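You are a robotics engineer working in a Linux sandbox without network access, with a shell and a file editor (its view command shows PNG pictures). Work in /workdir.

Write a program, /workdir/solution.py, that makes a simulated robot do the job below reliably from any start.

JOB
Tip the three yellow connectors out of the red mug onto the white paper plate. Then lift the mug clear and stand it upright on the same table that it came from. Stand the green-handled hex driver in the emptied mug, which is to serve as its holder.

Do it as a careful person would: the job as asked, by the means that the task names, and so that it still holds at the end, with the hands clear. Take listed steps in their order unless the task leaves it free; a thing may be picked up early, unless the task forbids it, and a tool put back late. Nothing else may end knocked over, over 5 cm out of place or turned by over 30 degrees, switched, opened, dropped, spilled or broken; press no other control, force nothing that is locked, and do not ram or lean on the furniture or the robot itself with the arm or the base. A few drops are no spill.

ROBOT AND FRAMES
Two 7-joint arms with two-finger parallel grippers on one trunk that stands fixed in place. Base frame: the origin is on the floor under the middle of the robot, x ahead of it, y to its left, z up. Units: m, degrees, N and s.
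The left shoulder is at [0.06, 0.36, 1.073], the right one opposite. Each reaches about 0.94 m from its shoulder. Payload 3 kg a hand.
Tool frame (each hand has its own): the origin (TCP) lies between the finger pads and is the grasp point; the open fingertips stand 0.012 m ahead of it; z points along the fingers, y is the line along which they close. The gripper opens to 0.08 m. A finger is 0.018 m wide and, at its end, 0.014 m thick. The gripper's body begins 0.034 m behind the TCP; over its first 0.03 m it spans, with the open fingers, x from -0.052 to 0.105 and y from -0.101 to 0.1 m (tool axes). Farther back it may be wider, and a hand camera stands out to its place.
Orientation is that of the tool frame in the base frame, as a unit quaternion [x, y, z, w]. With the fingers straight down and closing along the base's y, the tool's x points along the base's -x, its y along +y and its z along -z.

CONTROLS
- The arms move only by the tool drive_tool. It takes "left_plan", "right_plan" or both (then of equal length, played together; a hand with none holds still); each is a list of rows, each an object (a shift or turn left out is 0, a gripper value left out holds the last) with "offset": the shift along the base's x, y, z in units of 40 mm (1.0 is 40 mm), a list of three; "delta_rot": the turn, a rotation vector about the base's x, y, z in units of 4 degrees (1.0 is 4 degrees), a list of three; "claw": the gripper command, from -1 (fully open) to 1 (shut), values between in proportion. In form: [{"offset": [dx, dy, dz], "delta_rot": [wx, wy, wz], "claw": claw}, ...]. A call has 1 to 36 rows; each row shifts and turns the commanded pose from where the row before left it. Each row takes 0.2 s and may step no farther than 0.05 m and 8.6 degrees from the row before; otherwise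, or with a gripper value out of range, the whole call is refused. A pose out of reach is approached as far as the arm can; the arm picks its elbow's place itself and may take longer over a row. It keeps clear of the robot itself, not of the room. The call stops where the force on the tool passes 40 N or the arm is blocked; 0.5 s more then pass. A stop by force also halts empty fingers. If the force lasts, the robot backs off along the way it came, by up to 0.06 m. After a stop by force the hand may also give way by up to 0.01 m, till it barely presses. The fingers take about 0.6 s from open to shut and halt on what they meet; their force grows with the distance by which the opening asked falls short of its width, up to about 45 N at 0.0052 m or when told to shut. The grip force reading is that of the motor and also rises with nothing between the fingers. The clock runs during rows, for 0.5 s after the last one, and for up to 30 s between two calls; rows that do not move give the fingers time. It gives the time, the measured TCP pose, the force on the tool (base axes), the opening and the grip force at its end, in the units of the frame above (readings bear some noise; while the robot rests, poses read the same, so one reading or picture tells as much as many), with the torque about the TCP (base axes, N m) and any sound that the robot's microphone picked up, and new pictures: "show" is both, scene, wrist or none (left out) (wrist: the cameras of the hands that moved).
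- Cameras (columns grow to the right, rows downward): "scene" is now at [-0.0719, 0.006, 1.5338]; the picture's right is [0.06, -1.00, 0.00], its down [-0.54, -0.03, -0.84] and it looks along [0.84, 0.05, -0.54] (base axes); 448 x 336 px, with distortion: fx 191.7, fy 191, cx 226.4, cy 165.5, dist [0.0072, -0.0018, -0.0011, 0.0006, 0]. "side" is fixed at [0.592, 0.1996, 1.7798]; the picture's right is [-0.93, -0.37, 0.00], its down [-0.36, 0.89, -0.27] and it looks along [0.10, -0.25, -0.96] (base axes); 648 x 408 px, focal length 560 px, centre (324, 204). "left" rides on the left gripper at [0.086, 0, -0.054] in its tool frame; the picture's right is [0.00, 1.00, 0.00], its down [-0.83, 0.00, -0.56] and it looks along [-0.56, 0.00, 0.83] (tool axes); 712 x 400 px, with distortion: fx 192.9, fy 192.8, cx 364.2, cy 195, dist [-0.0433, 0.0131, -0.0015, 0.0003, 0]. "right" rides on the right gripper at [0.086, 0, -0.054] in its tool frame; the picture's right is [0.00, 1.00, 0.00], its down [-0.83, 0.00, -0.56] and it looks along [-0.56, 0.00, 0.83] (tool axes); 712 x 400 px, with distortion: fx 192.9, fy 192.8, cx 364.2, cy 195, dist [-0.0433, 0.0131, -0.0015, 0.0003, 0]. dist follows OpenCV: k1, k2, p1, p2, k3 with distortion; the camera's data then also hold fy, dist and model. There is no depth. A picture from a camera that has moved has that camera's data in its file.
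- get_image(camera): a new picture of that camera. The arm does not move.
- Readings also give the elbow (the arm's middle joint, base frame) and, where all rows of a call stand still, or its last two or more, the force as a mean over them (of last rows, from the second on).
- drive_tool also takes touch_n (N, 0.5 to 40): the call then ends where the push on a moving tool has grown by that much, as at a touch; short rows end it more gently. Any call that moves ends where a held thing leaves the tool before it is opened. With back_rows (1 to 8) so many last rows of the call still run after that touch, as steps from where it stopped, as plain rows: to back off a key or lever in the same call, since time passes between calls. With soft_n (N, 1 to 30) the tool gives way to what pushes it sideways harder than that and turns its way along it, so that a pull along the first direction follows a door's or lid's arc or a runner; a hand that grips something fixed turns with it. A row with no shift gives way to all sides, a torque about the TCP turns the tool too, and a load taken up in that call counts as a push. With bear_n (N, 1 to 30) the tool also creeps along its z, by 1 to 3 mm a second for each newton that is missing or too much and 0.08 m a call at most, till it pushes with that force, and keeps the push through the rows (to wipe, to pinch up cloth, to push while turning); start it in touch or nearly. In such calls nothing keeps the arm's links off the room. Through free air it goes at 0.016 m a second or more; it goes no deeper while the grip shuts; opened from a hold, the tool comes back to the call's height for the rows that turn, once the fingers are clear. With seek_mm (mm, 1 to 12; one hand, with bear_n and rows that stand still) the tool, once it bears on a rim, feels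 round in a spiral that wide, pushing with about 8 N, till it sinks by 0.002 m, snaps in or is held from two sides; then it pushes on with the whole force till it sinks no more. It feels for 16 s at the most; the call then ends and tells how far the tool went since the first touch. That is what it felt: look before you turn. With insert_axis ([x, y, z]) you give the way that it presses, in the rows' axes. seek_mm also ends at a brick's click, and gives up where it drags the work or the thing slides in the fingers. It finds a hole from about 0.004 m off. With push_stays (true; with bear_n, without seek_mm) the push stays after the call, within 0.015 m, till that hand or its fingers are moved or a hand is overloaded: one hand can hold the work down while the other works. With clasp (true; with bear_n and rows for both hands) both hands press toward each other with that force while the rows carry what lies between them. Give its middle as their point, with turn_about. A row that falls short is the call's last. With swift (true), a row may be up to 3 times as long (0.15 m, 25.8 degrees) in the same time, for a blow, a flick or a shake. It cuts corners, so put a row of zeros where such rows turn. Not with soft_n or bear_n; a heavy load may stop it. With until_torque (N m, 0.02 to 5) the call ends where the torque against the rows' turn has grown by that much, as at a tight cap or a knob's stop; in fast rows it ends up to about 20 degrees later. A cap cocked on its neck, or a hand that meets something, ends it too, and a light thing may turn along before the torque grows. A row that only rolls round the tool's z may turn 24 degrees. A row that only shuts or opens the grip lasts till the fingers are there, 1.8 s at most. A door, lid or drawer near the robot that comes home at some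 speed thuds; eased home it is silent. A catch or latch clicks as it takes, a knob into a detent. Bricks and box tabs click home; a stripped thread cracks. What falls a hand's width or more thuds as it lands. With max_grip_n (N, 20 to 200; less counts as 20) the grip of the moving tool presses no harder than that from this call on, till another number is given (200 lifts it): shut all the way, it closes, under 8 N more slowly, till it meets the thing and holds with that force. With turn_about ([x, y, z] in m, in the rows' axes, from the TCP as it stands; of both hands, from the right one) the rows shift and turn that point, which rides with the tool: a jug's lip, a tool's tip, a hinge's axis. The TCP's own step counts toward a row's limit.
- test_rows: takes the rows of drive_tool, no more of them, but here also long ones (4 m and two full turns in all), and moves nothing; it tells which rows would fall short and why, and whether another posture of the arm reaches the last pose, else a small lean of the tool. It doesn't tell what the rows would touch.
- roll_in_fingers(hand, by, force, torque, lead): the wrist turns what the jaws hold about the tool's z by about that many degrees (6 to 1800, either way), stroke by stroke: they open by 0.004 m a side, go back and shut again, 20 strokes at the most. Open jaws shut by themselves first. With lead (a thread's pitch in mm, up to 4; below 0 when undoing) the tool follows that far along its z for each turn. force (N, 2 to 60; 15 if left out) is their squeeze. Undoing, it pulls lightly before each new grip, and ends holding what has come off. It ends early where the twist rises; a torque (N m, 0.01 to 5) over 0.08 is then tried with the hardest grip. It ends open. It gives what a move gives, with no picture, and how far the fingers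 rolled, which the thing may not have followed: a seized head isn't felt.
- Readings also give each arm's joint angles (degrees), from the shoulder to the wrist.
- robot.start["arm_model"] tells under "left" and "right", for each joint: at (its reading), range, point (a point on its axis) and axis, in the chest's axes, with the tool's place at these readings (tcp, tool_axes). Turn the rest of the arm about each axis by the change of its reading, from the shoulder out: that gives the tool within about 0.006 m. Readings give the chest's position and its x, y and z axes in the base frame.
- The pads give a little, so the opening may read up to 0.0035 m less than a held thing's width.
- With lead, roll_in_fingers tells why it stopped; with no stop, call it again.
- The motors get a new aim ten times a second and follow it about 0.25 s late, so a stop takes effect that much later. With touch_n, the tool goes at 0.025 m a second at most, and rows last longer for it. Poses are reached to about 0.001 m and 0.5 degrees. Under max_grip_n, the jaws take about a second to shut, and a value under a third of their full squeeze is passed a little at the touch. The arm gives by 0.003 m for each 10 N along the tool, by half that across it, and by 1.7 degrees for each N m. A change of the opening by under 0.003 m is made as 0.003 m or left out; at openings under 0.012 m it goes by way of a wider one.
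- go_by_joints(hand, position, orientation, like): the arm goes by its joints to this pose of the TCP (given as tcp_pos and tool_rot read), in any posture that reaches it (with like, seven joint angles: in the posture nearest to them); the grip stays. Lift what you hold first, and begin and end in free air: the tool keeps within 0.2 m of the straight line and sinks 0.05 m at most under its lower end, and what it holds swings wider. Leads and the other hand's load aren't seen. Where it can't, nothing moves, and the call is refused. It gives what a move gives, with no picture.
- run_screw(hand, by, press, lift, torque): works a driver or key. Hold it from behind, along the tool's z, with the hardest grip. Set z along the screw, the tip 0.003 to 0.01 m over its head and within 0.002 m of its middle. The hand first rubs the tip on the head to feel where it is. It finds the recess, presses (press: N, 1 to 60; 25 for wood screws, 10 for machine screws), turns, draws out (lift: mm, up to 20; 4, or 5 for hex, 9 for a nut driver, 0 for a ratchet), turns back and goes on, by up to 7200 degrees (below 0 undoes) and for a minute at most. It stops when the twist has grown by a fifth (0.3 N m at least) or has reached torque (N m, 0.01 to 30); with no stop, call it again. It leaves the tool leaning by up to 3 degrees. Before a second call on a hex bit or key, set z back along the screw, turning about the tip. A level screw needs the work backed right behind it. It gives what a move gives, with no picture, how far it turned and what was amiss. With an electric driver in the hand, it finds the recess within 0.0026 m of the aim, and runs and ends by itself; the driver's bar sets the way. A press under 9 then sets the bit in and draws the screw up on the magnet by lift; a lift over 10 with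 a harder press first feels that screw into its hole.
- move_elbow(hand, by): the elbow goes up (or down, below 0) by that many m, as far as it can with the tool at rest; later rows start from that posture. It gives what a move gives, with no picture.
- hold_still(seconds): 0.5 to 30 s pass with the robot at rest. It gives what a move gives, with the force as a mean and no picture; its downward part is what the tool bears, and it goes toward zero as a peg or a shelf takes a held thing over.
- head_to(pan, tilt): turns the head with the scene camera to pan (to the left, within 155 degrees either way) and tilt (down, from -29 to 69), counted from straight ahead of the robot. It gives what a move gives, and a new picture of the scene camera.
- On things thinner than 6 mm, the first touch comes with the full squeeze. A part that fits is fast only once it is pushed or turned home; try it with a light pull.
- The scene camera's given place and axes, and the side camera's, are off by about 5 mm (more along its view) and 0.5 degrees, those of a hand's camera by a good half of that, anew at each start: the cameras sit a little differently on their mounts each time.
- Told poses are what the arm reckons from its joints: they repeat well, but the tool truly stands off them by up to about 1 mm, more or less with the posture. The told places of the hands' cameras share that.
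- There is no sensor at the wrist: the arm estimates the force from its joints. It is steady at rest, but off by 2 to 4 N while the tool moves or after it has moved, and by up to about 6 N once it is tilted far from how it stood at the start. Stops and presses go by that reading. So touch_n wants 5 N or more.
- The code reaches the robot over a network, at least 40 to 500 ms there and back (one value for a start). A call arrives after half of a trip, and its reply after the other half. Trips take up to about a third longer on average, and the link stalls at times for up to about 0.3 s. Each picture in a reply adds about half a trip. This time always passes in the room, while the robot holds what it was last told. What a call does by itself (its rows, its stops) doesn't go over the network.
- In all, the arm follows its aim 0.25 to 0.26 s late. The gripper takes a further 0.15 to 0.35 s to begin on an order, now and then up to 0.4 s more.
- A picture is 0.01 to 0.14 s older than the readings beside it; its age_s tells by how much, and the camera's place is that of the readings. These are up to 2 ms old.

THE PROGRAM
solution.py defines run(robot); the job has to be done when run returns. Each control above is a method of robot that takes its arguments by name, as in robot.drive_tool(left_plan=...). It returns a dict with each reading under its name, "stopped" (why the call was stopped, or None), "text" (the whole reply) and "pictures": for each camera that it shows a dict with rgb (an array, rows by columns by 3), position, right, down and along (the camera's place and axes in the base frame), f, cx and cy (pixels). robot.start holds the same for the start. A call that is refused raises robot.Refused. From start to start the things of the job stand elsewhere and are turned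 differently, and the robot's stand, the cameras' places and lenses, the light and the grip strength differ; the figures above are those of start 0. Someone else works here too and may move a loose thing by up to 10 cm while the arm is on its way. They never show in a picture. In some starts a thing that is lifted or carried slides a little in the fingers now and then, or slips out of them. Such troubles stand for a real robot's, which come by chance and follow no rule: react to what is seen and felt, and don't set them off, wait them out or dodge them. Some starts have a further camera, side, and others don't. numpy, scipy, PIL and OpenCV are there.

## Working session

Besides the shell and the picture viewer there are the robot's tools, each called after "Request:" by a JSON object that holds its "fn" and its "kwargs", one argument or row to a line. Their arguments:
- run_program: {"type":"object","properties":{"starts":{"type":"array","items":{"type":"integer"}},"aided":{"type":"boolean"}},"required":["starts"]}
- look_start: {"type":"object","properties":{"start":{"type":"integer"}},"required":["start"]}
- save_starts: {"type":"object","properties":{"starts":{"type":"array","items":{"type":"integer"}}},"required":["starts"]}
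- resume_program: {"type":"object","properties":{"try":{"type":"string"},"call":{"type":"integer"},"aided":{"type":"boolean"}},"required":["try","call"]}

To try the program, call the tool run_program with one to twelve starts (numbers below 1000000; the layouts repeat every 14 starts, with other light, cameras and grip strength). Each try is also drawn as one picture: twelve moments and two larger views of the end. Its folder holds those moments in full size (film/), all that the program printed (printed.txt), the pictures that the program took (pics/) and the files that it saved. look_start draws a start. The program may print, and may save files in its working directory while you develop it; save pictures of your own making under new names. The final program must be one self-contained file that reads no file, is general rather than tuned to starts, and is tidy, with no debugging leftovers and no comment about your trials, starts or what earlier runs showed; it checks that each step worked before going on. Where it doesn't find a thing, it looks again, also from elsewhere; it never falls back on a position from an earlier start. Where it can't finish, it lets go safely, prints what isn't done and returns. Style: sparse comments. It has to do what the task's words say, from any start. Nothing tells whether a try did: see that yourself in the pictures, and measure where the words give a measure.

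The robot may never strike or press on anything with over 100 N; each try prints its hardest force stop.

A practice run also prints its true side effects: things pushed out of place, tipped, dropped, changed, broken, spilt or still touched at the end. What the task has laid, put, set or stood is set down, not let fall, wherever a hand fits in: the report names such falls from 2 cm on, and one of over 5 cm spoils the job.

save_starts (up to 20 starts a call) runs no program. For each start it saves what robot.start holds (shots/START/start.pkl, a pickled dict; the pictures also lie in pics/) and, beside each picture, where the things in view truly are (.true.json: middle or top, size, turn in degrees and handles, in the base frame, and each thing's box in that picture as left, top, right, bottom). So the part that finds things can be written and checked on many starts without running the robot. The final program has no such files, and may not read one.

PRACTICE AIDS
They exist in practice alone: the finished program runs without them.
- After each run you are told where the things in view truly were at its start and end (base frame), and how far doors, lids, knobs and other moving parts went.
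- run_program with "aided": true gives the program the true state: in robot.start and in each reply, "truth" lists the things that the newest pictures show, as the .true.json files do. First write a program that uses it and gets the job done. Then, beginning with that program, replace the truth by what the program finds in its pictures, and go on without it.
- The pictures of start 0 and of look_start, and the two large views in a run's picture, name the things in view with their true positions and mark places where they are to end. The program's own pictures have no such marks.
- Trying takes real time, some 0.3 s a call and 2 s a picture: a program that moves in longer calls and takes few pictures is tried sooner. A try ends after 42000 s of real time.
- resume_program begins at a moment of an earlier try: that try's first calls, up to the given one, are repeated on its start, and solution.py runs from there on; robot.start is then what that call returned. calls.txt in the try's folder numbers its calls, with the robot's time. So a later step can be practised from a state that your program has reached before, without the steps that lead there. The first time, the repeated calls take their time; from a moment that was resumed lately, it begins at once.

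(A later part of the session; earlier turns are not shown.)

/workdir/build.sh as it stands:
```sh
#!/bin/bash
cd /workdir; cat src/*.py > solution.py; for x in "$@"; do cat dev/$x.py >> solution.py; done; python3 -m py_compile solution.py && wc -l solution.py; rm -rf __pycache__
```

Request:
{"fn": "run_program", "kwargs": {
  "starts": [212,213,214,215,216,217,218,219,220,221,222,223]
}}

```text
start 212: the program ran to its end; ended at 142 s after 94 calls; force stops 0; side effects: none; picture: runs/052_start212/film.png
truly, at the start (base frame, m): mug middle [0.642, 0.02, 0.787], turned 180.0 degrees; paper plate middle [0.676, -0.209, 0.749], turned 0.0 degrees; power connector middle [0.646, 0.012, 0.751], turned 0.0 degrees; power connector middle [0.674, 0.012, 0.751], turned 0.0 degrees; power connector middle [0.66, 0.035, 0.751], turned 0.0 degrees; second window-side table top top [0.925, 0.363, 0.74], turned -88.0 degrees; hex driver middle [0.818, 0.191, 0.748], turned 125.0 degrees; slim can middle [0.782, 0.516, 0.807], turned 55.0 degrees
truly, at the end (base frame, m): mug middle [0.643, 0.02, 0.787], turned -179.0 degrees; paper plate middle [0.676, -0.209, 0.749], turned -1.0 degrees; power connector middle [0.665, -0.211, 0.753], turned 16.0 degrees; power connector middle [0.718, -0.193, 0.749], turned -49.0 degrees; power connector middle [0.691, -0.206, 0.753], turned 180.0 degrees; second window-side table top top [0.925, 0.363, 0.74], turned -88.0 degrees; hex driver middle [0.662, 0.006, 0.82], turned 90.0 degrees; tool pouch middle [0.887, -0.027, 0.791], turned 90.0 degrees

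start 213: the program ran to its end; ended at 254 s after 143 calls; force stops 0; side effects: none; picture: runs/052_start213/film.png
truly, at the start (base frame, m): mug middle [0.642, 0.07, 0.787], turned 180.0 degrees; paper plate middle [0.664, -0.185, 0.749], turned 85.0 degrees; power connector middle [0.646, 0.062, 0.751], turned 0.0 degrees; power connector middle [0.674, 0.062, 0.751], turned 0.0 degrees; power connector middle [0.66, 0.085, 0.751], turned 0.0 degrees; second window-side table top top [0.925, 0.413, 0.74], turned -88.0 degrees; hex driver middle [0.813, 0.389, 0.748], turned 129.0 degrees; slim can middle [0.782, 0.566, 0.807], turned 55.0 degrees
truly, at the end (base frame, m): mug middle [0.643, 0.07, 0.787], turned -179.0 degrees; paper plate middle [0.664, -0.185, 0.749], turned 85.0 degrees; power connector middle [0.656, -0.189, 0.749], turned -105.0 degrees; power connector middle [0.674, -0.17, 0.753], turned 80.0 degrees; power connector middle [0.642, -0.165, 0.749], turned -55.0 degrees; second window-side table top top [0.925, 0.413, 0.74], turned -88.0 degrees; hex driver middle [0.662, 0.055, 0.82], turned 90.0 degrees; tool pouch middle [0.887, 0.023, 0.791], turned 90.0 degrees
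Setback: the driver is not where it was
Setback: it slipped out of the fingers

start 214: the program ran to its end; ended at 199 s after 119 calls; force stops 0; side effects: none; picture: runs/052_start214/film.png
truly, at the start (base frame, m): mug middle [0.642, 0.02, 0.787], turned 180.0 degrees; paper plate middle [0.669, -0.264, 0.749], turned 69.0 degrees; power connector middle [0.646, 0.012, 0.751], turned 0.0 degrees; power connector middle [0.674, 0.012, 0.751], turned 0.0 degrees; power connector middle [0.66, 0.035, 0.751], turned 0.0 degrees; second window-side table top top [0.925, 0.363, 0.74], turned -88.0 degrees; hex driver middle [0.659, 0.316, 0.748], turned -4.0 degrees
truly, at the end (base frame, m): mug middle [0.615, 0.003, 0.787], turned 179.0 degrees; paper plate middle [0.669, -0.264, 0.749], turned 69.0 degrees; power connector middle [0.646, -0.265, 0.749], turned 45.0 degrees; power connector middle [0.67, -0.255, 0.749], turned 37.0 degrees; power connector middle [0.69, -0.28, 0.749], turned -152.0 degrees; second window-side table top top [0.925, 0.363, 0.74], turned -88.0 degrees; hex driver middle [0.632, -0.013, 0.82], turned 92.0 degrees; tool pouch middle [0.887, -0.027, 0.791], turned 90.0 degrees
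Setback: it slipped out of the fingers

start 215: the program ran to its end; ended at 192 s after 123 calls; force stops 0; side effects: none; picture: runs/052_start215/film.png
truly, at the start (base frame, m): mug middle [0.642, -0.03, 0.787], turned 180.0 degrees; paper plate middle [0.669, -0.229, 0.749], turned 95.0 degrees; power connector middle [0.646, -0.038, 0.751], turned 0.0 degrees; power connector middle [0.674, -0.038, 0.751], turned 0.0 degrees; power connector middle [0.66, -0.015, 0.751], turned 0.0 degrees; second window-side table top top [0.925, 0.313, 0.74], turned -88.0 degrees; hex driver middle [0.621, 0.374, 0.748], turned -4.0 degrees; slim can middle [0.782, 0.466, 0.807], turned 55.0 degrees
truly, at the end (base frame, m): mug middle [0.64, -0.032, 0.787], turned -179.0 degrees; paper plate middle [0.669, -0.229, 0.749], turned 95.0 degrees; power connector middle [0.659, -0.215, 0.749], turned 60.0 degrees; power connector middle [0.701, -0.22, 0.749], turned 88.0 degrees; power connector middle [0.675, -0.248, 0.753], turned 13.0 degrees; second window-side table top top [0.925, 0.313, 0.74], turned -88.0 degrees; hex driver middle [0.658, -0.047, 0.82], turned 87.0 degrees; tool pouch middle [0.887, -0.077, 0.791], turned 90.0 degrees
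Setback: it slipped out of the fingers

start 216: the program ran to its end; ended at 156 s after 95 calls; force stops 0; side effects: none; picture: runs/052_start216/film.png
truly, at the start (base frame, m): mug middle [0.642, 0.02, 0.787], turned 180.0 degrees; paper plate middle [0.685, -0.198, 0.749], turned 99.0 degrees; power connector middle [0.646, 0.012, 0.751], turned 0.0 degrees; power connector middle [0.674, 0.012, 0.751], turned 0.0 degrees; power connector middle [0.66, 0.035, 0.751], turned 0.0 degrees; second window-side table top top [0.925, 0.363, 0.74], turned -88.0 degrees; hex driver middle [0.608, 0.324, 0.748], turned -62.0 degrees
truly, at the end (base frame, m): mug middle [0.641, 0.022, 0.787], turned -179.0 degrees; paper plate middle [0.685, -0.198, 0.749], turned 99.0 degrees; power connector middle [0.707, -0.2, 0.753], turned 16.0 degrees; power connector middle [0.697, -0.188, 0.753], turned -79.0 degrees; power connector middle [0.68, -0.198, 0.753], turned -76.0 degrees; second window-side table top top [0.925, 0.363, 0.74], turned -88.0 degrees; hex driver middle [0.66, 0.007, 0.82], turned 89.0 degrees; tool pouch middle [0.887, -0.027, 0.791], turned 90.0 degrees

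start 217: the program ran to its end; ended at 148 s after 93 calls; force stops 0; side effects: none; picture: runs/052_start217/film.png
truly, at the start (base frame, m): mug middle [0.642, 0.02, 0.787], turned 180.0 degrees; paper plate middle [0.68, -0.243, 0.749], turned -83.0 degrees; power connector middle [0.646, 0.012, 0.751], turned 0.0 degrees; power connector middle [0.674, 0.012, 0.751], turned 0.0 degrees; power connector middle [0.66, 0.035, 0.751], turned 0.0 degrees; second window-side table top top [0.925, 0.363, 0.74], turned -88.0 degrees; hex driver middle [0.754, 0.215, 0.748], turned -124.0 degrees; slim can middle [0.782, 0.516, 0.807], turned 55.0 degrees
truly, at the end (base frame, m): mug middle [0.638, 0.019, 0.787], turned 180.0 degrees; paper plate middle [0.68, -0.243, 0.749], turned -83.0 degrees; power connector middle [0.651, -0.247, 0.753], turned -106.0 degrees; power connector middle [0.703, -0.242, 0.749], turned 58.0 degrees; power connector middle [0.672, -0.289, 0.749], turned 31.0 degrees; second window-side table top top [0.925, 0.363, 0.74], turned -88.0 degrees; hex driver middle [0.653, 0.004, 0.821], turned 91.0 degrees; tool pouch middle [0.887, -0.027, 0.791], turned 90.0 degrees

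start 218: the program ran to its end; ended at 240 s after 142 calls; force stops 0; side effects: none; picture: runs/052_start218/film.png
truly, at the start (base frame, m): mug middle [0.642, 0.02, 0.787], turned 180.0 degrees; paper plate middle [0.674, -0.313, 0.749], turned 176.0 degrees; power connector middle [0.646, 0.012, 0.751], turned 0.0 degrees; power connector middle [0.674, 0.012, 0.751], turned 0.0 degrees; power connector middle [0.66, 0.035, 0.751], turned 0.0 degrees; second window-side table top top [0.925, 0.363, 0.74], turned -88.0 degrees; hex driver middle [0.751, 0.114, 0.748], turned -91.0 degrees
truly, at the end (base frame, m): mug middle [0.63, 0.012, 0.787], turned 180.0 degrees; paper plate middle [0.674, -0.313, 0.749], turned 176.0 degrees; power connector middle [0.702, -0.325, 0.749], turned 59.0 degrees; power connector middle [0.688, -0.315, 0.753], turned 67.0 degrees; power connector middle [0.666, -0.31, 0.753], turned -83.0 degrees; second window-side table top top [0.925, 0.363, 0.74], turned -88.0 degrees; hex driver middle [0.648, -0.004, 0.82], turned 91.0 degrees; tool pouch middle [0.887, -0.027, 0.791], turned 90.0 degrees
Setback: the driver is not where it was
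Setback: it slipped out of the fingers

start 219: the program ran to its end; ended at 188 s after 115 calls; force stops 0; side effects: none; picture: runs/052_start219/film.png
truly, at the start (base frame, m): mug middle [0.642, 0.07, 0.787], turned 180.0 degrees; paper plate middle [0.662, -0.206, 0.749], turned 4.0 degrees; power connector middle [0.646, 0.062, 0.751], turned 0.0 degrees; power connector middle [0.674, 0.062, 0.751], turned 0.0 degrees; second window-side table top top [0.925, 0.413, 0.74], turned -88.0 degrees; hex driver middle [0.79, 0.397, 0.748], turned 42.0 degrees
truly, at the end (base frame, m): mug middle [0.645, 0.069, 0.787], turned -180.0 degrees; paper plate middle [0.662, -0.206, 0.749], turned 4.0 degrees; power connector middle [0.688, -0.215, 0.749], turned 60.0 degrees; power connector middle [0.669, -0.219, 0.753], turned -14.0 degrees; power connector middle [0.65, -0.22, 0.749], turned -113.0 degrees; second window-side table top top [0.925, 0.413, 0.74], turned -88.0 degrees; hex driver middle [0.664, 0.054, 0.82], turned 88.0 degrees; tool pouch middle [0.887, 0.023, 0.791], turned 90.0 degrees
Setback: the driver is not where it was

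start 220: the program ran to its end; ended at 149 s after 97 calls; force stops 0; side effects: none; picture: runs/052_start220/film.png
truly, at the start (base frame, m): mug middle [0.692, 0.07, 0.787], turned 180.0 degrees; paper plate middle [0.748, -0.133, 0.749], turned 3.0 degrees; power connector middle [0.696, 0.062, 0.751], turned 0.0 degrees; power connector middle [0.724, 0.062, 0.751], turned 0.0 degrees; power connector middle [0.71, 0.085, 0.751], turned 0.0 degrees; second window-side table top top [0.975, 0.413, 0.74], turned -88.0 degrees; hex driver middle [0.84, 0.206, 0.748], turned 13.0 degrees
truly, at the end (base frame, m): mug middle [0.69, 0.058, 0.787], turned -178.0 degrees; paper plate middle [0.748, -0.133, 0.749], turned 3.0 degrees; power connector middle [0.736, -0.14, 0.749], turned -129.0 degrees; power connector middle [0.753, -0.164, 0.753], turned 60.0 degrees; power connector middle [0.762, -0.114, 0.749], turned -36.0 degrees; second window-side table top top [0.975, 0.413, 0.74], turned -88.0 degrees; hex driver middle [0.709, 0.044, 0.82], turned 91.0 degrees; tool pouch middle [0.937, 0.023, 0.791], turned 90.0 degrees

start 221: the program ran to its end; ended at 143 s after 95 calls; force stops 0; side effects: none; picture: runs/052_start221/film.png
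truly, at the start (base frame, m): mug middle [0.642, 0.02, 0.787], turned 180.0 degrees; paper plate middle [0.727, -0.301, 0.749], turned -72.0 degrees; power connector middle [0.646, 0.012, 0.751], turned 0.0 degrees; power connector middle [0.674, 0.012, 0.751], turned 0.0 degrees; second window-side table top top [0.925, 0.363, 0.74], turned -88.0 degrees; hex driver middle [0.831, 0.28, 0.748], turned -100.0 degrees
truly, at the end (base frame, m): mug middle [0.642, 0.021, 0.787], turned -179.0 degrees; paper plate middle [0.727, -0.301, 0.749], turned -72.0 degrees; power connector middle [0.75, -0.306, 0.749], turned 44.0 degrees; power connector middle [0.742, -0.291, 0.753], turned 46.0 degrees; power connector middle [0.709, -0.303, 0.749], turned -31.0 degrees; second window-side table top top [0.925, 0.363, 0.74], turned -88.0 degrees; hex driver middle [0.66, 0.006, 0.82], turned 90.0 degrees; tool pouch middle [0.887, -0.027, 0.791], turned 90.0 degrees

start 222: the program ran to its end; ended at 152 s after 95 calls; force stops 0; side effects: none; picture: runs/052_start222/film.png
truly, at the start (base frame, m): mug middle [0.642, -0.03, 0.787], turned 180.0 degrees; paper plate middle [0.7, -0.296, 0.749], turned -90.0 degrees; power connector middle [0.646, -0.038, 0.751], turned 0.0 degrees; power connector middle [0.674, -0.038, 0.751], turned 0.0 degrees; power connector middle [0.66, -0.015, 0.751], turned 0.0 degrees; second window-side table top top [0.925, 0.313, 0.74], turned -88.0 degrees; hex driver middle [0.837, 0.125, 0.748], turned 43.0 degrees
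truly, at the end (base frame, m): mug middle [0.642, -0.027, 0.787], turned 179.0 degrees; paper plate middle [0.7, -0.296, 0.749], turned -90.0 degrees; power connector middle [0.675, -0.317, 0.749], turned 73.0 degrees; power connector middle [0.704, -0.29, 0.753], turned 52.0 degrees; power connector middle [0.691, -0.304, 0.753], turned 67.0 degrees; second window-side table top top [0.925, 0.313, 0.74], turned -88.0 degrees; hex driver middle [0.659, -0.042, 0.82], turned 91.0 degrees; tool pouch middle [0.887, -0.077, 0.791], turned 90.0 degrees

start 223: the program ran to its end; ended at 134 s after 93 calls; force stops 0; side effects: none; picture: runs/052_start223/film.png
truly, at the start (base frame, m): mug middle [0.642, 0.02, 0.787], turned 180.0 degrees; paper plate middle [0.678, -0.297, 0.749], turned 165.0 degrees; power connector middle [0.646, 0.012, 0.751], turned 0.0 degrees; power connector middle [0.66, 0.035, 0.751], turned 0.0 degrees; second window-side table top top [0.925, 0.363, 0.74], turned -88.0 degrees; hex driver middle [0.742, 0.219, 0.748], turned 40.0 degrees
truly, at the end (base frame, m): mug middle [0.641, 0.02, 0.787], turned 179.0 degrees; paper plate middle [0.678, -0.297, 0.749], turned 165.0 degrees; power connector middle [0.697, -0.27, 0.753], turned -130.0 degrees; power connector middle [0.653, -0.342, 0.749], turned -101.0 degrees; power connector middle [0.637, -0.334, 0.749], turned -108.0 degrees; second window-side table top top [0.925, 0.363, 0.74], turned -88.0 degrees; hex driver middle [0.659, 0.005, 0.82], turned 90.0 degrees; tool pouch middle [0.887, -0.027, 0.791], turned 90.0 degrees
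```

```bash
cd /workdir && for s in 213 214 215 218; do echo == $s; cat runs/052_start$s/printed.txt; grep -n -i -e "left the tool" -e thud -e stopped runs/052_start$s/calls.txt | cut -c1-200 | head; done; sed -n 1,40p runs/052_start214/calls.txt | cut -c1-160
```

```text
== 213
Setback: the driver is not where it was
Setback: it slipped out of the fingers
== 214
Setback: it slipped out of the fingers
== 215
Setback: it slipped out of the fingers
== 218
Setback: the driver is not where it was
Setback: it slipped out of the fingers
1 0.5 s get_image
2 0.9 s get_image
3 5.4 s drive_tool
4 5.7 s test_rows
5 7.0 s drive_tool
6 14.0 s drive_tool
7 14.2 s get_image
8 16.3 s drive_tool
9 18.1 s drive_tool
10 18.3 s get_image
11 20.1 s drive_tool
12 20.3 s get_image
13 22.6 s drive_tool
14 22.9 s get_image
15 24.2 s drive_tool
16 24.4 s get_image
17 26.3 s drive_tool
18 27.9 s drive_tool
19 28.2 s get_image
20 31.8 s drive_tool
21 32.7 s drive_tool
22 33.0 s get_image
23 35.0 s drive_tool
24 39.8 s drive_tool
25 42.1 s drive_tool
26 43.7 s drive_tool
27 44.0 s get_image
28 44.5 s get_image
29 47.3 s drive_tool
30 47.6 s test_rows
31 49.0 s drive_tool
32 54.4 s drive_tool
33 54.6 s get_image
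34 56.0 s drive_tool
35 57.8 s drive_tool
36 58.0 s get_image
37 59.8 s drive_tool
38 60.1 s get_image
39 62.3 s drive_tool
40 62.6 s get_image
```

View /workdir/runs/052_start214/film.png

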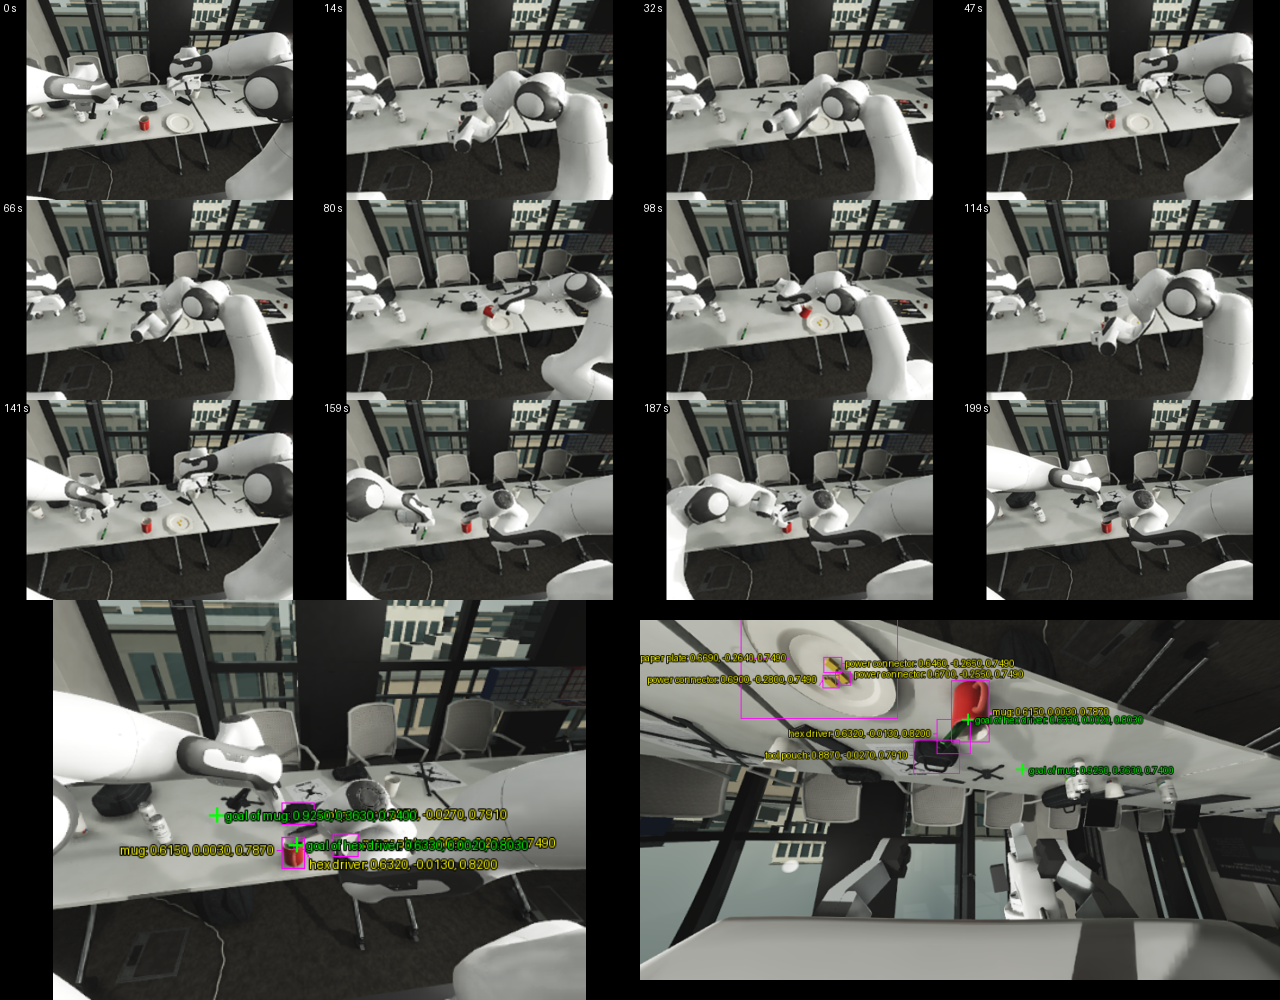

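```bash
cd /workdir && python3 - <<'E'
from PIL import Image
ims=[Image.open(f'runs/052_start{s}/film.png').crop((0,0,1280,600)) for s in (213,215,218)]
o=Image.new('RGB',(1280,1800))
for i,m in enumerate(ims): o.paste(m,(0,600*i))
o.save('view/a.png')
E
for s in 213 215 218; do echo == $s; awk '{printf "%s:%s:%s ", $1,$2,substr($4,1,1)}' runs/052_start$s/calls.txt; echo; done
```

```text
== 213
1:0.5:g 2:1.0:g 3:5.4:d 4:5.7:t 5:7.1:d 6:13.3:d 7:13.6:g 8:14.9:d 9:16.7:d 10:17.0:g 11:18.8:d 12:19.1:g 13:21.4:d 14:21.7:g 15:23.1:d 16:23.4:g 17:25.1:d 18:26.7:d 19:27.0:g 20:30.9:d 21:31.2:g 22:35.7:d 23:35.9:g 24:39.8:d 25:40.0:g 26:42.6:d 27:42.9:g 28:46.2:d 29:46.5:g 30:49.9:d 31:50.2:g 32:51.8:d 33:52.0:g 34:55.6:d 35:55.9:g 36:59.5:d 37:59.8:g 38:63.1:d 39:63.4:g 40:67.2:d 41:67.5:g 42:69.7:d 43:72.2:d 44:73.5:d 45:75.7:d 46:81.9:d 47:84.5:d 48:85.8:d 49:86.1:g 50:86.6:g 51:90.1:d 52:90.4:g 53:93.7:d 54:95.8:d 55:96.1:g 56:96.7:g 57:97.2:g 58:99.7:d 59:100.7:d 60:103.5:d 61:103.8:g 62:107.6:d 63:107.9:g 64:109.9:t 65:112.9:d 66:114.5:d 67:120.5:d 68:120.8:g 69:122.0:d 70:124.5:d 71:124.8:g 72:127.2:d 73:127.5:g 74:128.7:d 75:130.7:d 76:133.9:d 77:139.3:d 78:140.8:d 79:141.1:g 80:141.6:g 81:142.9:d 82:146.2:d 83:146.4:g 84:150.2:d 85:150.5:g 86:152.2:t 87:155.2:d 88:156.6:d 89:161.9:d 90:162.2:g 91:163.4:d 92:166.0:d 93:166.3:g 94:168.8:d 95:169.1:g 96:170.8:d 97:171.1:g 98:173.8:d 99:175.2:d 100:176.8:d 101:178.4:d 102:179.5:d 103:179.8:g 104:183.0:d 105:188.2:d 106:190.0:d 107:190.2:g 108:190.8:g 109:192.1:d 110:195.2:d 111:195.5:g 112:199.3:d 113:199.6:g 114:201.4:t 115:204.4:d 116:205.8:d 117:211.1:d 118:211.4:g 119:212.6:d 120:215.2:d 121:215.5:g 122:217.9:d 123:218.2:g 124:219.9:d 125:220.2:g 126:223.0:d 127:224.4:d 128:226.0:d 129:230.0:d 130:230.3:g 131:232.0:d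 132:232.2:g 133:235.7:d 134:236.0:g 135:238.7:d 136:241.3:d 137:242.7:d 138:244.9:d 139:246.1:d 140:247.5:d 141:252.9:d 142:253.2:g 143:253.7:g 
== 215
1:0.5:g 2:0.8:g 3:5.8:d 4:6.0:t 5:7.3:d 6:13.6:d 7:13.9:g 8:15.1:d 9:16.8:d 10:17.0:g 11:18.7:d 12:18.9:g 13:21.0:d 14:21.2:g 15:22.3:d 16:22.5:g 17:24.1:d 18:25.6:d 19:25.7:g 20:29.4:d 21:29.6:g 22:33.9:d 23:34.1:g 24:37.5:d 25:37.7:g 26:39.6:d 27:39.9:g 28:42.8:d 29:43.0:g 30:46.2:d 31:46.4:g 32:48.0:d 33:48.2:g 34:51.4:d 35:51.6:g 36:55.0:d 37:55.1:g 38:57.3:d 39:57.5:g 40:61.2:d 41:61.4:g 42:63.0:d 43:65.5:d 44:67.0:d 45:69.1:d 46:70.0:d 47:71.7:d 48:77.8:d 49:80.2:d 50:81.5:d 51:81.7:g 52:82.0:g 53:85.5:d 54:85.7:g 55:88.9:d 56:90.8:d 57:91.0:g 58:91.5:g 59:91.9:g 60:94.0:d 61:94.9:d 62:97.6:d 63:97.8:g 64:101.4:d 65:101.6:g 66:103.5:t 67:106.2:d 68:107.5:d 69:109.8:d 70:110.0:g 71:111.1:d 72:113.6:d 73:113.8:g 74:116.1:d 75:116.3:g 76:117.8:d 77:118.0:g 78:120.9:d 79:122.2:d 80:124.1:d 81:125.8:d 82:126.7:d 83:126.9:g 84:129.9:d 85:132.0:d 86:133.5:d 87:133.7:g 88:134.0:g 89:135.1:d 90:137.8:d 91:138.0:g 92:141.7:d 93:141.8:g 94:143.6:t 95:146.3:d 96:147.8:d 97:149.7:d 98:149.9:g 99:151.0:d 100:153.4:d 101:153.6:g 102:155.9:d 103:156.1:g 104:157.6:d 105:157.8:g 106:160.7:d 107:162.0:d 108:163.9:d 109:169.2:d 110:169.4:g 111:170.9:d 112:171.0:g 113:174.5:d 114:174.7:g 115:177.1:d 116:179.8:d 117:180.9:d 118:183.0:d 119:184.1:d 120:185.4:d 121:190.7:d 122:191.1:g 123:191.4:g 
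== 218
1:0.6:g 2:1.1:g 3:6.2:d 4:6.5:t 5:7.8:d 6:14.1:d 7:14.3:g 8:15.8:d 9:17.5:d 10:17.8:g 11:19.7:d 12:19.9:g 13:22.2:d 14:22.5:g 15:23.8:d 16:24.1:g 17:25.9:d 18:27.5:d 19:27.7:g 20:31.6:d 21:31.9:g 22:36.5:d 23:36.8:g 24:40.3:d 25:40.6:g 26:42.8:d 27:43.1:g 28:46.3:d 29:46.6:g 30:50.7:d 31:51.1:g 32:52.6:d 33:52.9:g 34:56.6:d 35:56.9:g 36:60.5:d 37:60.9:g 38:64.0:d 39:64.3:g 40:68.9:d 41:69.3:g 42:71.0:d 43:73.7:d 44:75.2:d 45:77.4:d 46:83.5:d 47:86.1:d 48:87.5:d 49:87.7:g 50:88.2:g 51:91.6:d 52:91.9:g 53:95.1:d 54:97.1:d 55:97.4:g 56:98.0:g 57:98.5:g 58:100.7:d 59:101.8:d 60:104.4:d 61:104.7:g 62:108.5:d 63:108.8:g 64:110.7:t 65:113.7:d 66:115.1:d 67:117.3:d 68:117.6:g 69:118.8:d 70:121.3:d 71:121.6:g 72:122.8:d 73:124.6:d 74:127.4:d 75:130.7:d 76:132.1:d 77:132.4:g 78:132.9:g 79:134.1:d 80:136.6:d 81:136.9:g 82:140.7:d 83:141.0:g 84:142.9:t 85:146.0:d 86:147.3:d 87:149.6:d 88:150.0:g 89:151.2:d 90:153.8:d 91:154.0:g 92:156.3:d 93:156.6:g 94:158.3:d 95:158.6:g 96:161.5:d 97:162.9:d 98:164.5:d 99:165.2:d 100:166.2:d 101:166.5:g 102:168.5:d 103:171.3:d 104:174.7:d 105:176.2:d 106:176.6:g 107:177.1:g 108:178.4:d 109:180.9:d 110:181.2:g 111:184.9:d 112:185.2:g 113:187.2:t 114:190.3:d 115:191.9:d 116:194.3:d 117:194.6:g 118:195.8:d 119:198.4:d 120:198.7:g 121:201.1:d 122:201.4:g 123:203.1:d 124:203.3:g 125:206.0:d 126:207.6:d 127:209.2:d 128:216.2:d 129:216.5:g 130:218.1:d 131:218.4:g 132:221.9:d 133:222.2:g 134:224.7:d 135:227.6:d 136:228.7:d 137:230.9:d 138:232.1:d 139:233.5:d 140:239.0:d 141:239.2:g 142:239.7:g 
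```

View /workdir/view/a.png

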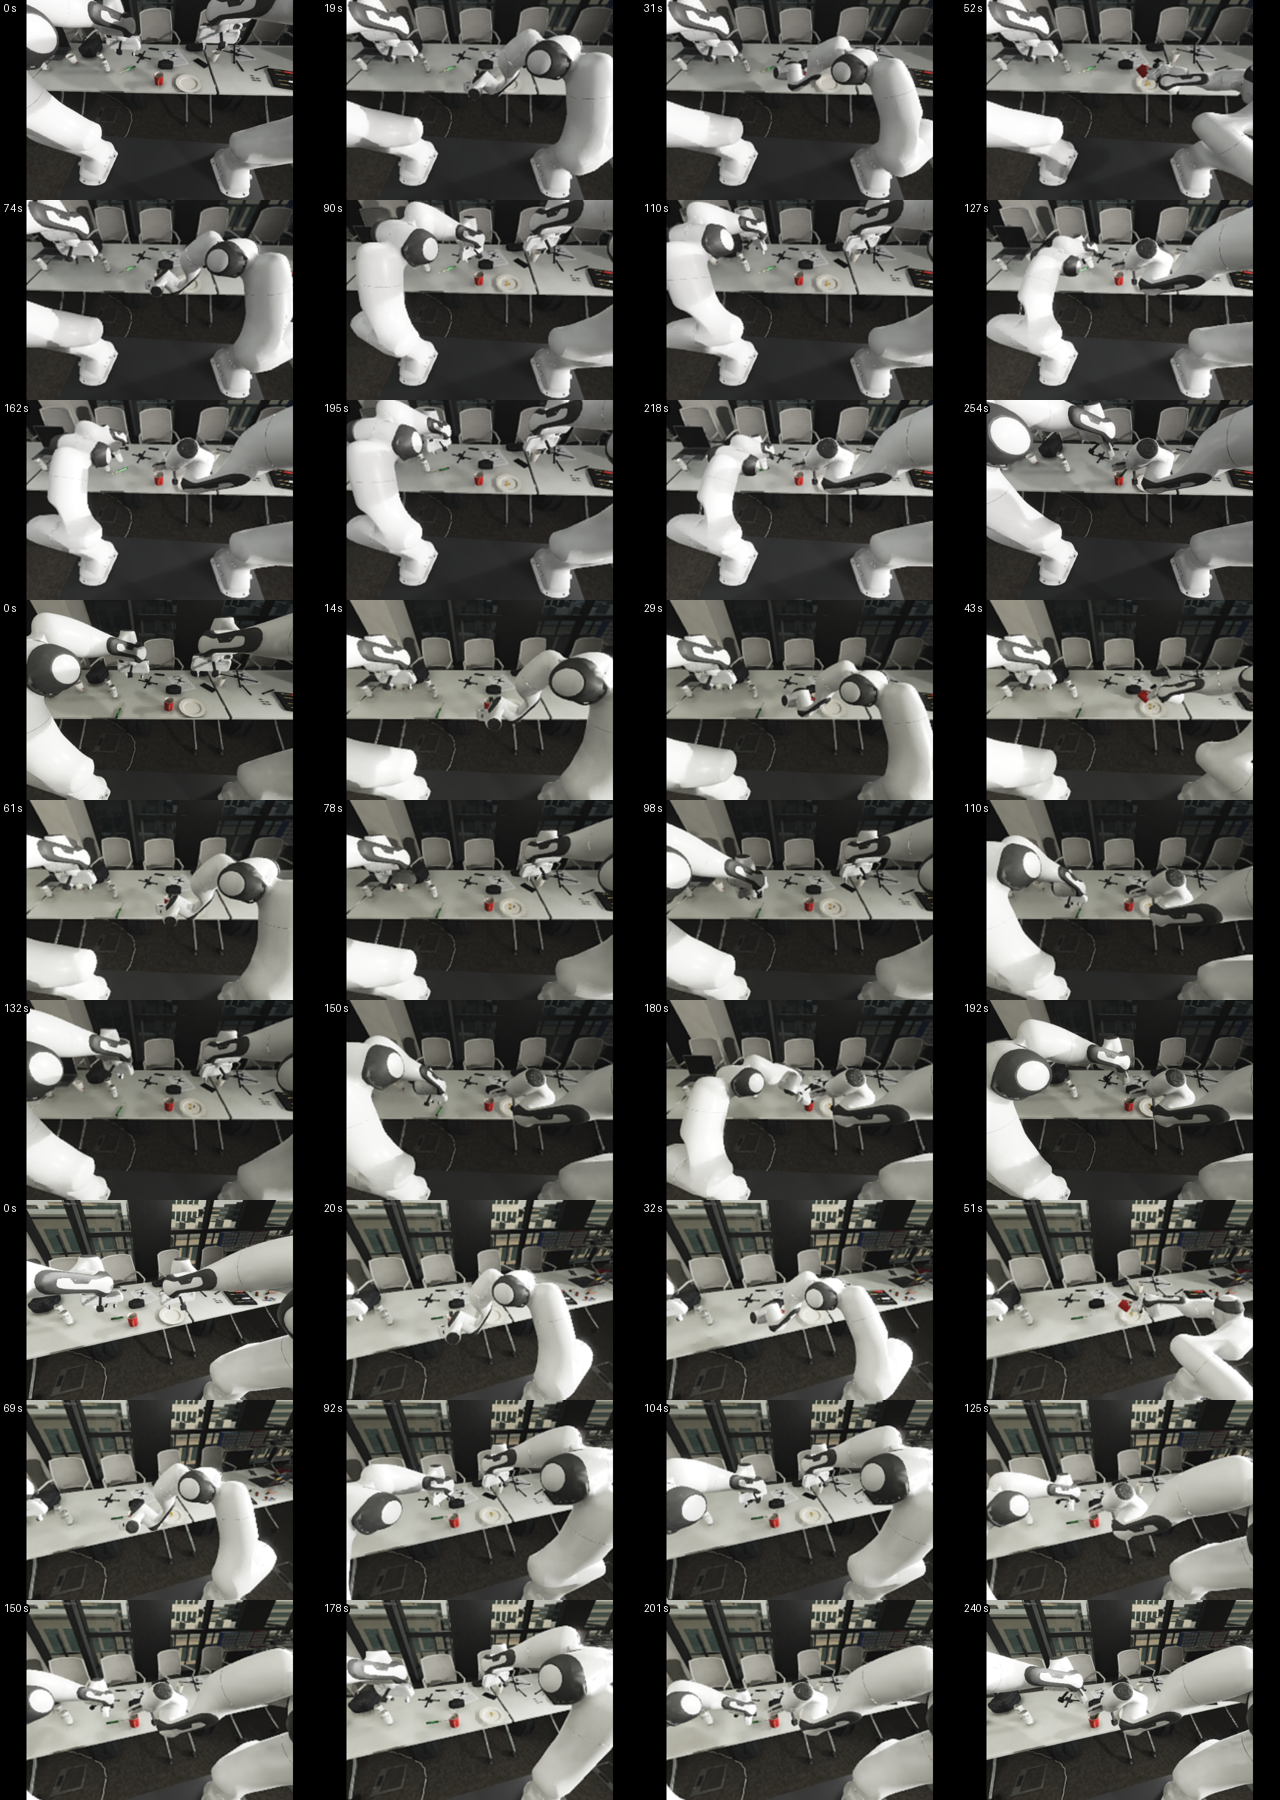

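```bash
cd /workdir && cat dev/odd.py && ./build.sh probe odd
```

```text
# ---- dev: emulate strays ----
_pouring = pouring
def pouring(plate, yaw, tilt):
    return _pouring(plate - 0.12 * heading(yaw) * 0 + SHIFT(yaw), yaw, tilt)
SHIFT = lambda yaw: 0.135 * X + 0.03 * heading(yaw)
Job.stand_driver = lambda self: None
1495 solution.py
```

Request:
{"fn": "run_program", "kwargs": {
  "starts": [212,215,217,222],
  "aided": true
}}

```text
start 212: the program ran to its end; ended at 213 s after 126 calls; force stops 0; side effects: none; picture: runs/053_start212/film.png
truly, at the start (base frame, m): mug middle [0.642, 0.02, 0.787], turned 180.0 degrees; paper plate middle [0.676, -0.209, 0.749], turned 0.0 degrees; power connector middle [0.646, 0.012, 0.751], turned 0.0 degrees; power connector middle [0.674, 0.012, 0.751], turned 0.0 degrees; power connector middle [0.66, 0.035, 0.751], turned 0.0 degrees; second window-side table top top [0.925, 0.363, 0.74], turned -88.0 degrees; hex driver middle [0.818, 0.191, 0.748], turned 125.0 degrees; slim can middle [0.782, 0.516, 0.807], turned 55.0 degrees
truly, at the end (base frame, m): mug middle [0.641, 0.021, 0.787], turned -178.0 degrees; paper plate middle [0.675, -0.204, 0.749], turned -8.0 degrees; power connector middle [0.652, -0.178, 0.753], turned 2.0 degrees; power connector middle [0.682, -0.209, 0.753], turned -140.0 degrees; power connector middle [0.637, -0.226, 0.749], turned 34.0 degrees; second window-side table top top [0.925, 0.363, 0.74], turned -88.0 degrees; hex driver middle [0.818, 0.191, 0.748], turned 125.0 degrees; slim can middle [0.782, 0.516, 0.807], turned 55.0 degrees; tool pouch middle [0.889, -0.026, 0.791], turned 92.0 degrees
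Setback: the stray connector is not where it was
Setback: the stray connector is not where it was

start 215: the program ran to its end; ended at 405 s after 126 calls; force stops 0; side effects: none; picture: runs/053_start215/film.png
truly, at the start (base frame, m): mug middle [0.642, -0.03, 0.787], turned 180.0 degrees; paper plate middle [0.669, -0.229, 0.749], turned 95.0 degrees; power connector middle [0.646, -0.038, 0.751], turned 0.0 degrees; power connector middle [0.674, -0.038, 0.751], turned 0.0 degrees; power connector middle [0.66, -0.015, 0.751], turned 0.0 degrees; second window-side table top top [0.925, 0.313, 0.74], turned -88.0 degrees; hex driver middle [0.621, 0.374, 0.748], turned -4.0 degrees; slim can middle [0.782, 0.466, 0.807], turned 55.0 degrees
truly, at the end (base frame, m): mug middle [0.639, -0.032, 0.787], turned 180.0 degrees; paper plate middle [0.664, -0.214, 0.749], turned 81.0 degrees; power connector middle [0.671, -0.175, 0.749], turned -104.0 degrees; power connector middle [0.622, -0.196, 0.749], turned -5.0 degrees; power connector middle [0.666, -0.227, 0.753], turned -53.0 degrees; second window-side table top top [0.925, 0.313, 0.74], turned -88.0 degrees; hex driver middle [0.621, 0.374, 0.748], turned -4.0 degrees; slim can middle [0.782, 0.466, 0.807], turned 55.0 degrees; tool pouch middle [0.908, -0.077, 0.791], turned 111.0 degrees; slim can middle [0.876, 0.541, 0.807], turned 13.0 degrees
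Setback: the right arm fell short: 
Setback: the stray connector is not where it was

start 217: the program ran to its end; ended at 142 s after 87 calls; force stops 0; side effects: none; picture: runs/053_start217/film.png
truly, at the start (base frame, m): mug middle [0.642, 0.02, 0.787], turned 180.0 degrees; paper plate middle [0.68, -0.243, 0.749], turned -83.0 degrees; power connector middle [0.646, 0.012, 0.751], turned 0.0 degrees; power connector middle [0.674, 0.012, 0.751], turned 0.0 degrees; power connector middle [0.66, 0.035, 0.751], turned 0.0 degrees; second window-side table top top [0.925, 0.363, 0.74], turned -88.0 degrees; hex driver middle [0.754, 0.215, 0.748], turned -124.0 degrees; slim can middle [0.782, 0.516, 0.807], turned 55.0 degrees
truly, at the end (base frame, m): mug middle [0.638, 0.019, 0.787], turned -178.0 degrees; paper plate middle [0.68, -0.243, 0.749], turned -83.0 degrees; power connector middle [0.641, -0.227, 0.753], turned -144.0 degrees; power connector middle [0.706, -0.215, 0.749], turned -51.0 degrees; power connector middle [0.725, -0.263, 0.749], turned -100.0 degrees; second window-side table top top [0.925, 0.363, 0.74], turned -88.0 degrees; hex driver middle [0.754, 0.215, 0.748], turned -124.0 degrees; tool pouch middle [0.887, -0.027, 0.791], turned 90.0 degrees; slim can middle [0.782, 0.516, 0.807], turned 55.0 degrees

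start 222: the program ran to its end; ended at 174 s after 100 calls; force stops 0; side effects: none; picture: runs/053_start222/film.png
truly, at the start (base frame, m): mug middle [0.642, -0.03, 0.787], turned 180.0 degrees; paper plate middle [0.7, -0.296, 0.749], turned -90.0 degrees; power connector middle [0.646, -0.038, 0.751], turned 0.0 degrees; power connector middle [0.674, -0.038, 0.751], turned 0.0 degrees; power connector middle [0.66, -0.015, 0.751], turned 0.0 degrees; second window-side table top top [0.925, 0.313, 0.74], turned -88.0 degrees; hex driver middle [0.837, 0.125, 0.748], turned 43.0 degrees
truly, at the end (base frame, m): mug middle [0.642, -0.028, 0.787], turned 180.0 degrees; paper plate middle [0.702, -0.294, 0.749], turned -90.0 degrees; power connector middle [0.73, -0.314, 0.753], turned -30.0 degrees; power connector middle [0.699, -0.296, 0.749], turned -121.0 degrees; power connector middle [0.728, -0.264, 0.749], turned 61.0 degrees; second window-side table top top [0.925, 0.313, 0.74], turned -88.0 degrees; hex driver middle [0.837, 0.125, 0.748], turned 43.0 degrees; tool pouch middle [0.887, -0.077, 0.791], turned 90.0 degrees; slim can middle [0.782, 0.466, 0.807], turned 55.0 degrees; mobile phone middle [0.965, -0.436, 0.744], turned -50.0 degrees; build sheet middle [1.052, -0.167, 0.74], its own corners [[0.877, -0.119, 0.74], [0.949, -0.317, 0.74], [1.228, -0.215, 0.741], [1.156, -0.018, 0.74]], 100% lying open; slim can middle [0.876, 0.541, 0.807], turned 13.0 degrees
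```

```bash
cd /workdir && grep -v -e refit_mug -e find_plate -e fit_held runs/053_start215/log.txt | cut -c1-200 | sed -n 5,70p; awk '{printf "%s:%s:%s ", $1,$2,substr($4,1,1)}' runs/053_start215/calls.txt
```

```text
26s c19 take_mug table 0.7406 w 0.0138 force 21.6 (1.1)
46s c31 yellow_in_mug False 
46s c31 pour done (1.4)
54s c36 put_mug SETBACK the right arm fell short: 
54s c36 empty_mug SETBACK the right arm fell short: 
70s c44 spot_driver None 
70s c44 free_spot [0, 0, 1] 
78s c48   STOP stopped in row 8 (right hand): the force on the tool changed by as much as was asked; the commanded 
83s c50 let_go z 0.8176 [('mug', [0.639, -0.032, 0.787], 0), ('hex driver', [0.621, 0.374, 0.748], 0)] 
83s c50 set_mug_down done 
83s c50 put_mug done (1.1)
104s c54 clear_hands done (1.2)
104s c56 spot_mug [658, -32, 741] yaw 1 tilt 0 | err [0, -1, 1] true yaw 180.0 tilt 0 
104s c56 spot_driver [588, 376, 749] yaw -4 tilt -0 | err [0, -1, 1] true yaw -4.0 tilt 0 
128s c59 yellow_in_mug False 
128s c59 empty_mug done 
135s c61 find_connectors [([166, -93], 1), ([123, -37], 1), ([121, -6], 1)] true [[128, -37, 3], [172, -94, 3], [117, -5, 7]] 
142s c63 find_connectors [([121, -44], 1), ([163, -100], 1), ([125, -5], 1)] true [[128, -39, 3], [172, -96, 3], [117, -7, 7]] 
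158s c67 find_connectors [([6, -32], 1), ([48, -87], 1), ([-8, -1], 1)] true [[3, -34, 3], [47, -91, 3], [-8, -2, 7]] 
163s c69   STOP stopped in row 4 (right hand): the force on the tool changed by as much as was asked; the commanded 
166s c71 take_connector 0.0078 
184s c73   STOP stopped in row 10 (right hand): the force on the tool changed by as much as was asked; the commanded
189s c75 let_go z 0.7676 [('mug', [0.639, -0.032, 0.787], 0), ('hex driver', [0.621, 0.374, 0.748], 0)] 
206s c78 find_connectors [([160, -109], 1), ([120, -55], 1), ([8, -14], 1)] true [[131, -53, 3], [174, -110, 3], [120, -21, 7]] 
212s c80 find_connectors [([125, -51], 1), ([167, -107], 1), ([4, -15], 1)] true [[131, -53, 3], [174, -110, 3], [120, -21, 7]] 
225s c83 find_connectors [([1, -1], 1)] true [[6, -2, 3], [49, -59, 3], [-5, 30, 7]] 
230s c85   STOP stopped in row 8 (right hand): the force on the tool changed by as much as was asked; the commanded 
234s c87 take_connector 0.0153 
253s c89   STOP stopped in row 11 (right hand): the force on the tool changed by as much as was asked; the commanded
258s c91 let_go z 0.7589 [('mug', [0.639, -0.032, 0.787], 0), ('hex driver', [0.621, 0.374, 0.748], 0)] 
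266s c93 find_connectors [([7, 36], 1), ([4, -19], 1), ([161, -102], 1)] true [[8, 37, 8], [174, -112, 3], [4, -15, 12]] 
276s c96 find_connectors [([6, 38], 1), ([159, -111], 1), ([7, -11], 1)] true [[6, 39, 8], [172, -110, 3], [2, -13, 12]] 
294s c100 find_connectors [([16, 1], 1), ([-148, 152], 1)] true [[-153, 150, 8], [13, 1, 3], [-157, 98, 12]] 
294s c100 take_connector SETBACK the stray connector is not where it was
294s c100 check_connectors SETBACK the stray connector is not where it was
320s c107 clear_hands done 
327s c109 find_connectors [([166, -109], 1), ([7, 38], 1), ([5, -14], 1)] true [[6, 39, 8], [172, -110, 3], [2, -13, 12]] 
334s c111 find_connectors [([5, -7], 1), ([162, -111], 1), ([7, 39], 1)] true [[6, 41, 8], [172, -108, 3], [2, -11, 12]] 
350s c115 find_connectors [([13, 3], 1), ([-152, 156], 1)] true [[-156, 152, 8], [10, 3, 3], [-160, 100, 12]] 
356s c117   STOP stopped in row 8 (right hand): the force on the tool changed by as much as was asked; the commanded 
359s c119 take_connector 0.0153 
382s c121   STOP stopped in row 10 (right hand): the force on the tool changed by as much as was asked; the commanded
387s c123 let_go z 0.7601 [('mug', [0.639, -0.032, 0.787], 0), ('hex driver', [0.621, 0.374, 0.748], 0)] 
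404s c126 find_connectors [([7, 37], 1), ([-40, 18], 1), ([8, -14], 1)] true [[9, 39, 8], [-40, 18, 8], [4, -13, 12]] 
404s c126 check_connectors done 
404s c126 END
1:0.4:g 2:0.8:g 3:5.7:d 4:5.9:t 5:7.2:d 6:13.5:d 7:13.7:g 8:15.0:d 9:16.7:d 10:16.9:g 11:18.6:d 12:18.8:g 13:21.0:d 14:21.1:g 15:22.3:d 16:22.5:g 17:24.0:d 18:25.5:d 19:25.7:g 20:29.7:d 21:29.9:g 22:34.1:d 23:34.3:g 24:37.1:d 25:37.3:g 26:39.6:d 27:39.8:g 28:43.1:d 29:43.3:g 30:46.5:d 31:46.7:g 32:48.1:d 33:48.3:g 34:51.2:d 35:51.4:g 36:53.8:d 37:55.3:d 38:55.5:g 39:60.4:d 40:60.6:g 41:66.2:d 42:66.4:g 43:69.5:d 44:69.7:g 45:73.6:d 46:73.8:g 47:75.7:d 48:77.9:d 49:79.2:d 50:82.9:d 51:93.5:d 52:100.0:d 53:102.4:d 54:103.7:d 55:104.0:g 56:104.3:g 57:116.4:d 58:116.6:g 59:128.4:d 60:135.3:d 61:135.5:g 62:141.9:d 63:142.1:g 64:143.8:d 65:151.9:d 66:157.9:d 67:158.1:g 68:161.3:d 69:162.9:d 70:164.2:d 71:166.1:d 72:181.1:d 73:183.9:d 74:185.5:d 75:189.2:d 76:199.1:d 77:206.2:d 78:206.4:g 79:212.5:d 80:212.7:g 81:214.4:d 82:224.8:d 83:225.0:g 84:228.1:d 85:230.3:d 86:231.7:d 87:233.5:d 88:250.2:d 89:253.0:d 90:254.3:d 91:258.0:d 92:265.9:d 93:266.1:g 94:274.2:d 95:275.8:d 96:275.9:g 97:277.5:d 98:285.4:d 99:293.7:d 100:293.9:g 101:297.2:d 102:298.1:d 103:301.2:d 104:310.3:d 105:315.6:d 106:318.7:d 107:320.0:d 108:327.1:d 109:327.3:g 110:333.5:d 111:333.6:g 112:335.5:d 113:343.8:d 114:349.9:d 115:350.0:g 116:353.4:d 117:355.8:d 118:357.1:d 119:359.0:d 120:379.2:d 121:381.9:d 122:383.2:d 123:386.9:d 124:397.1:d 125:404.2:d 126:404.4:g 
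```

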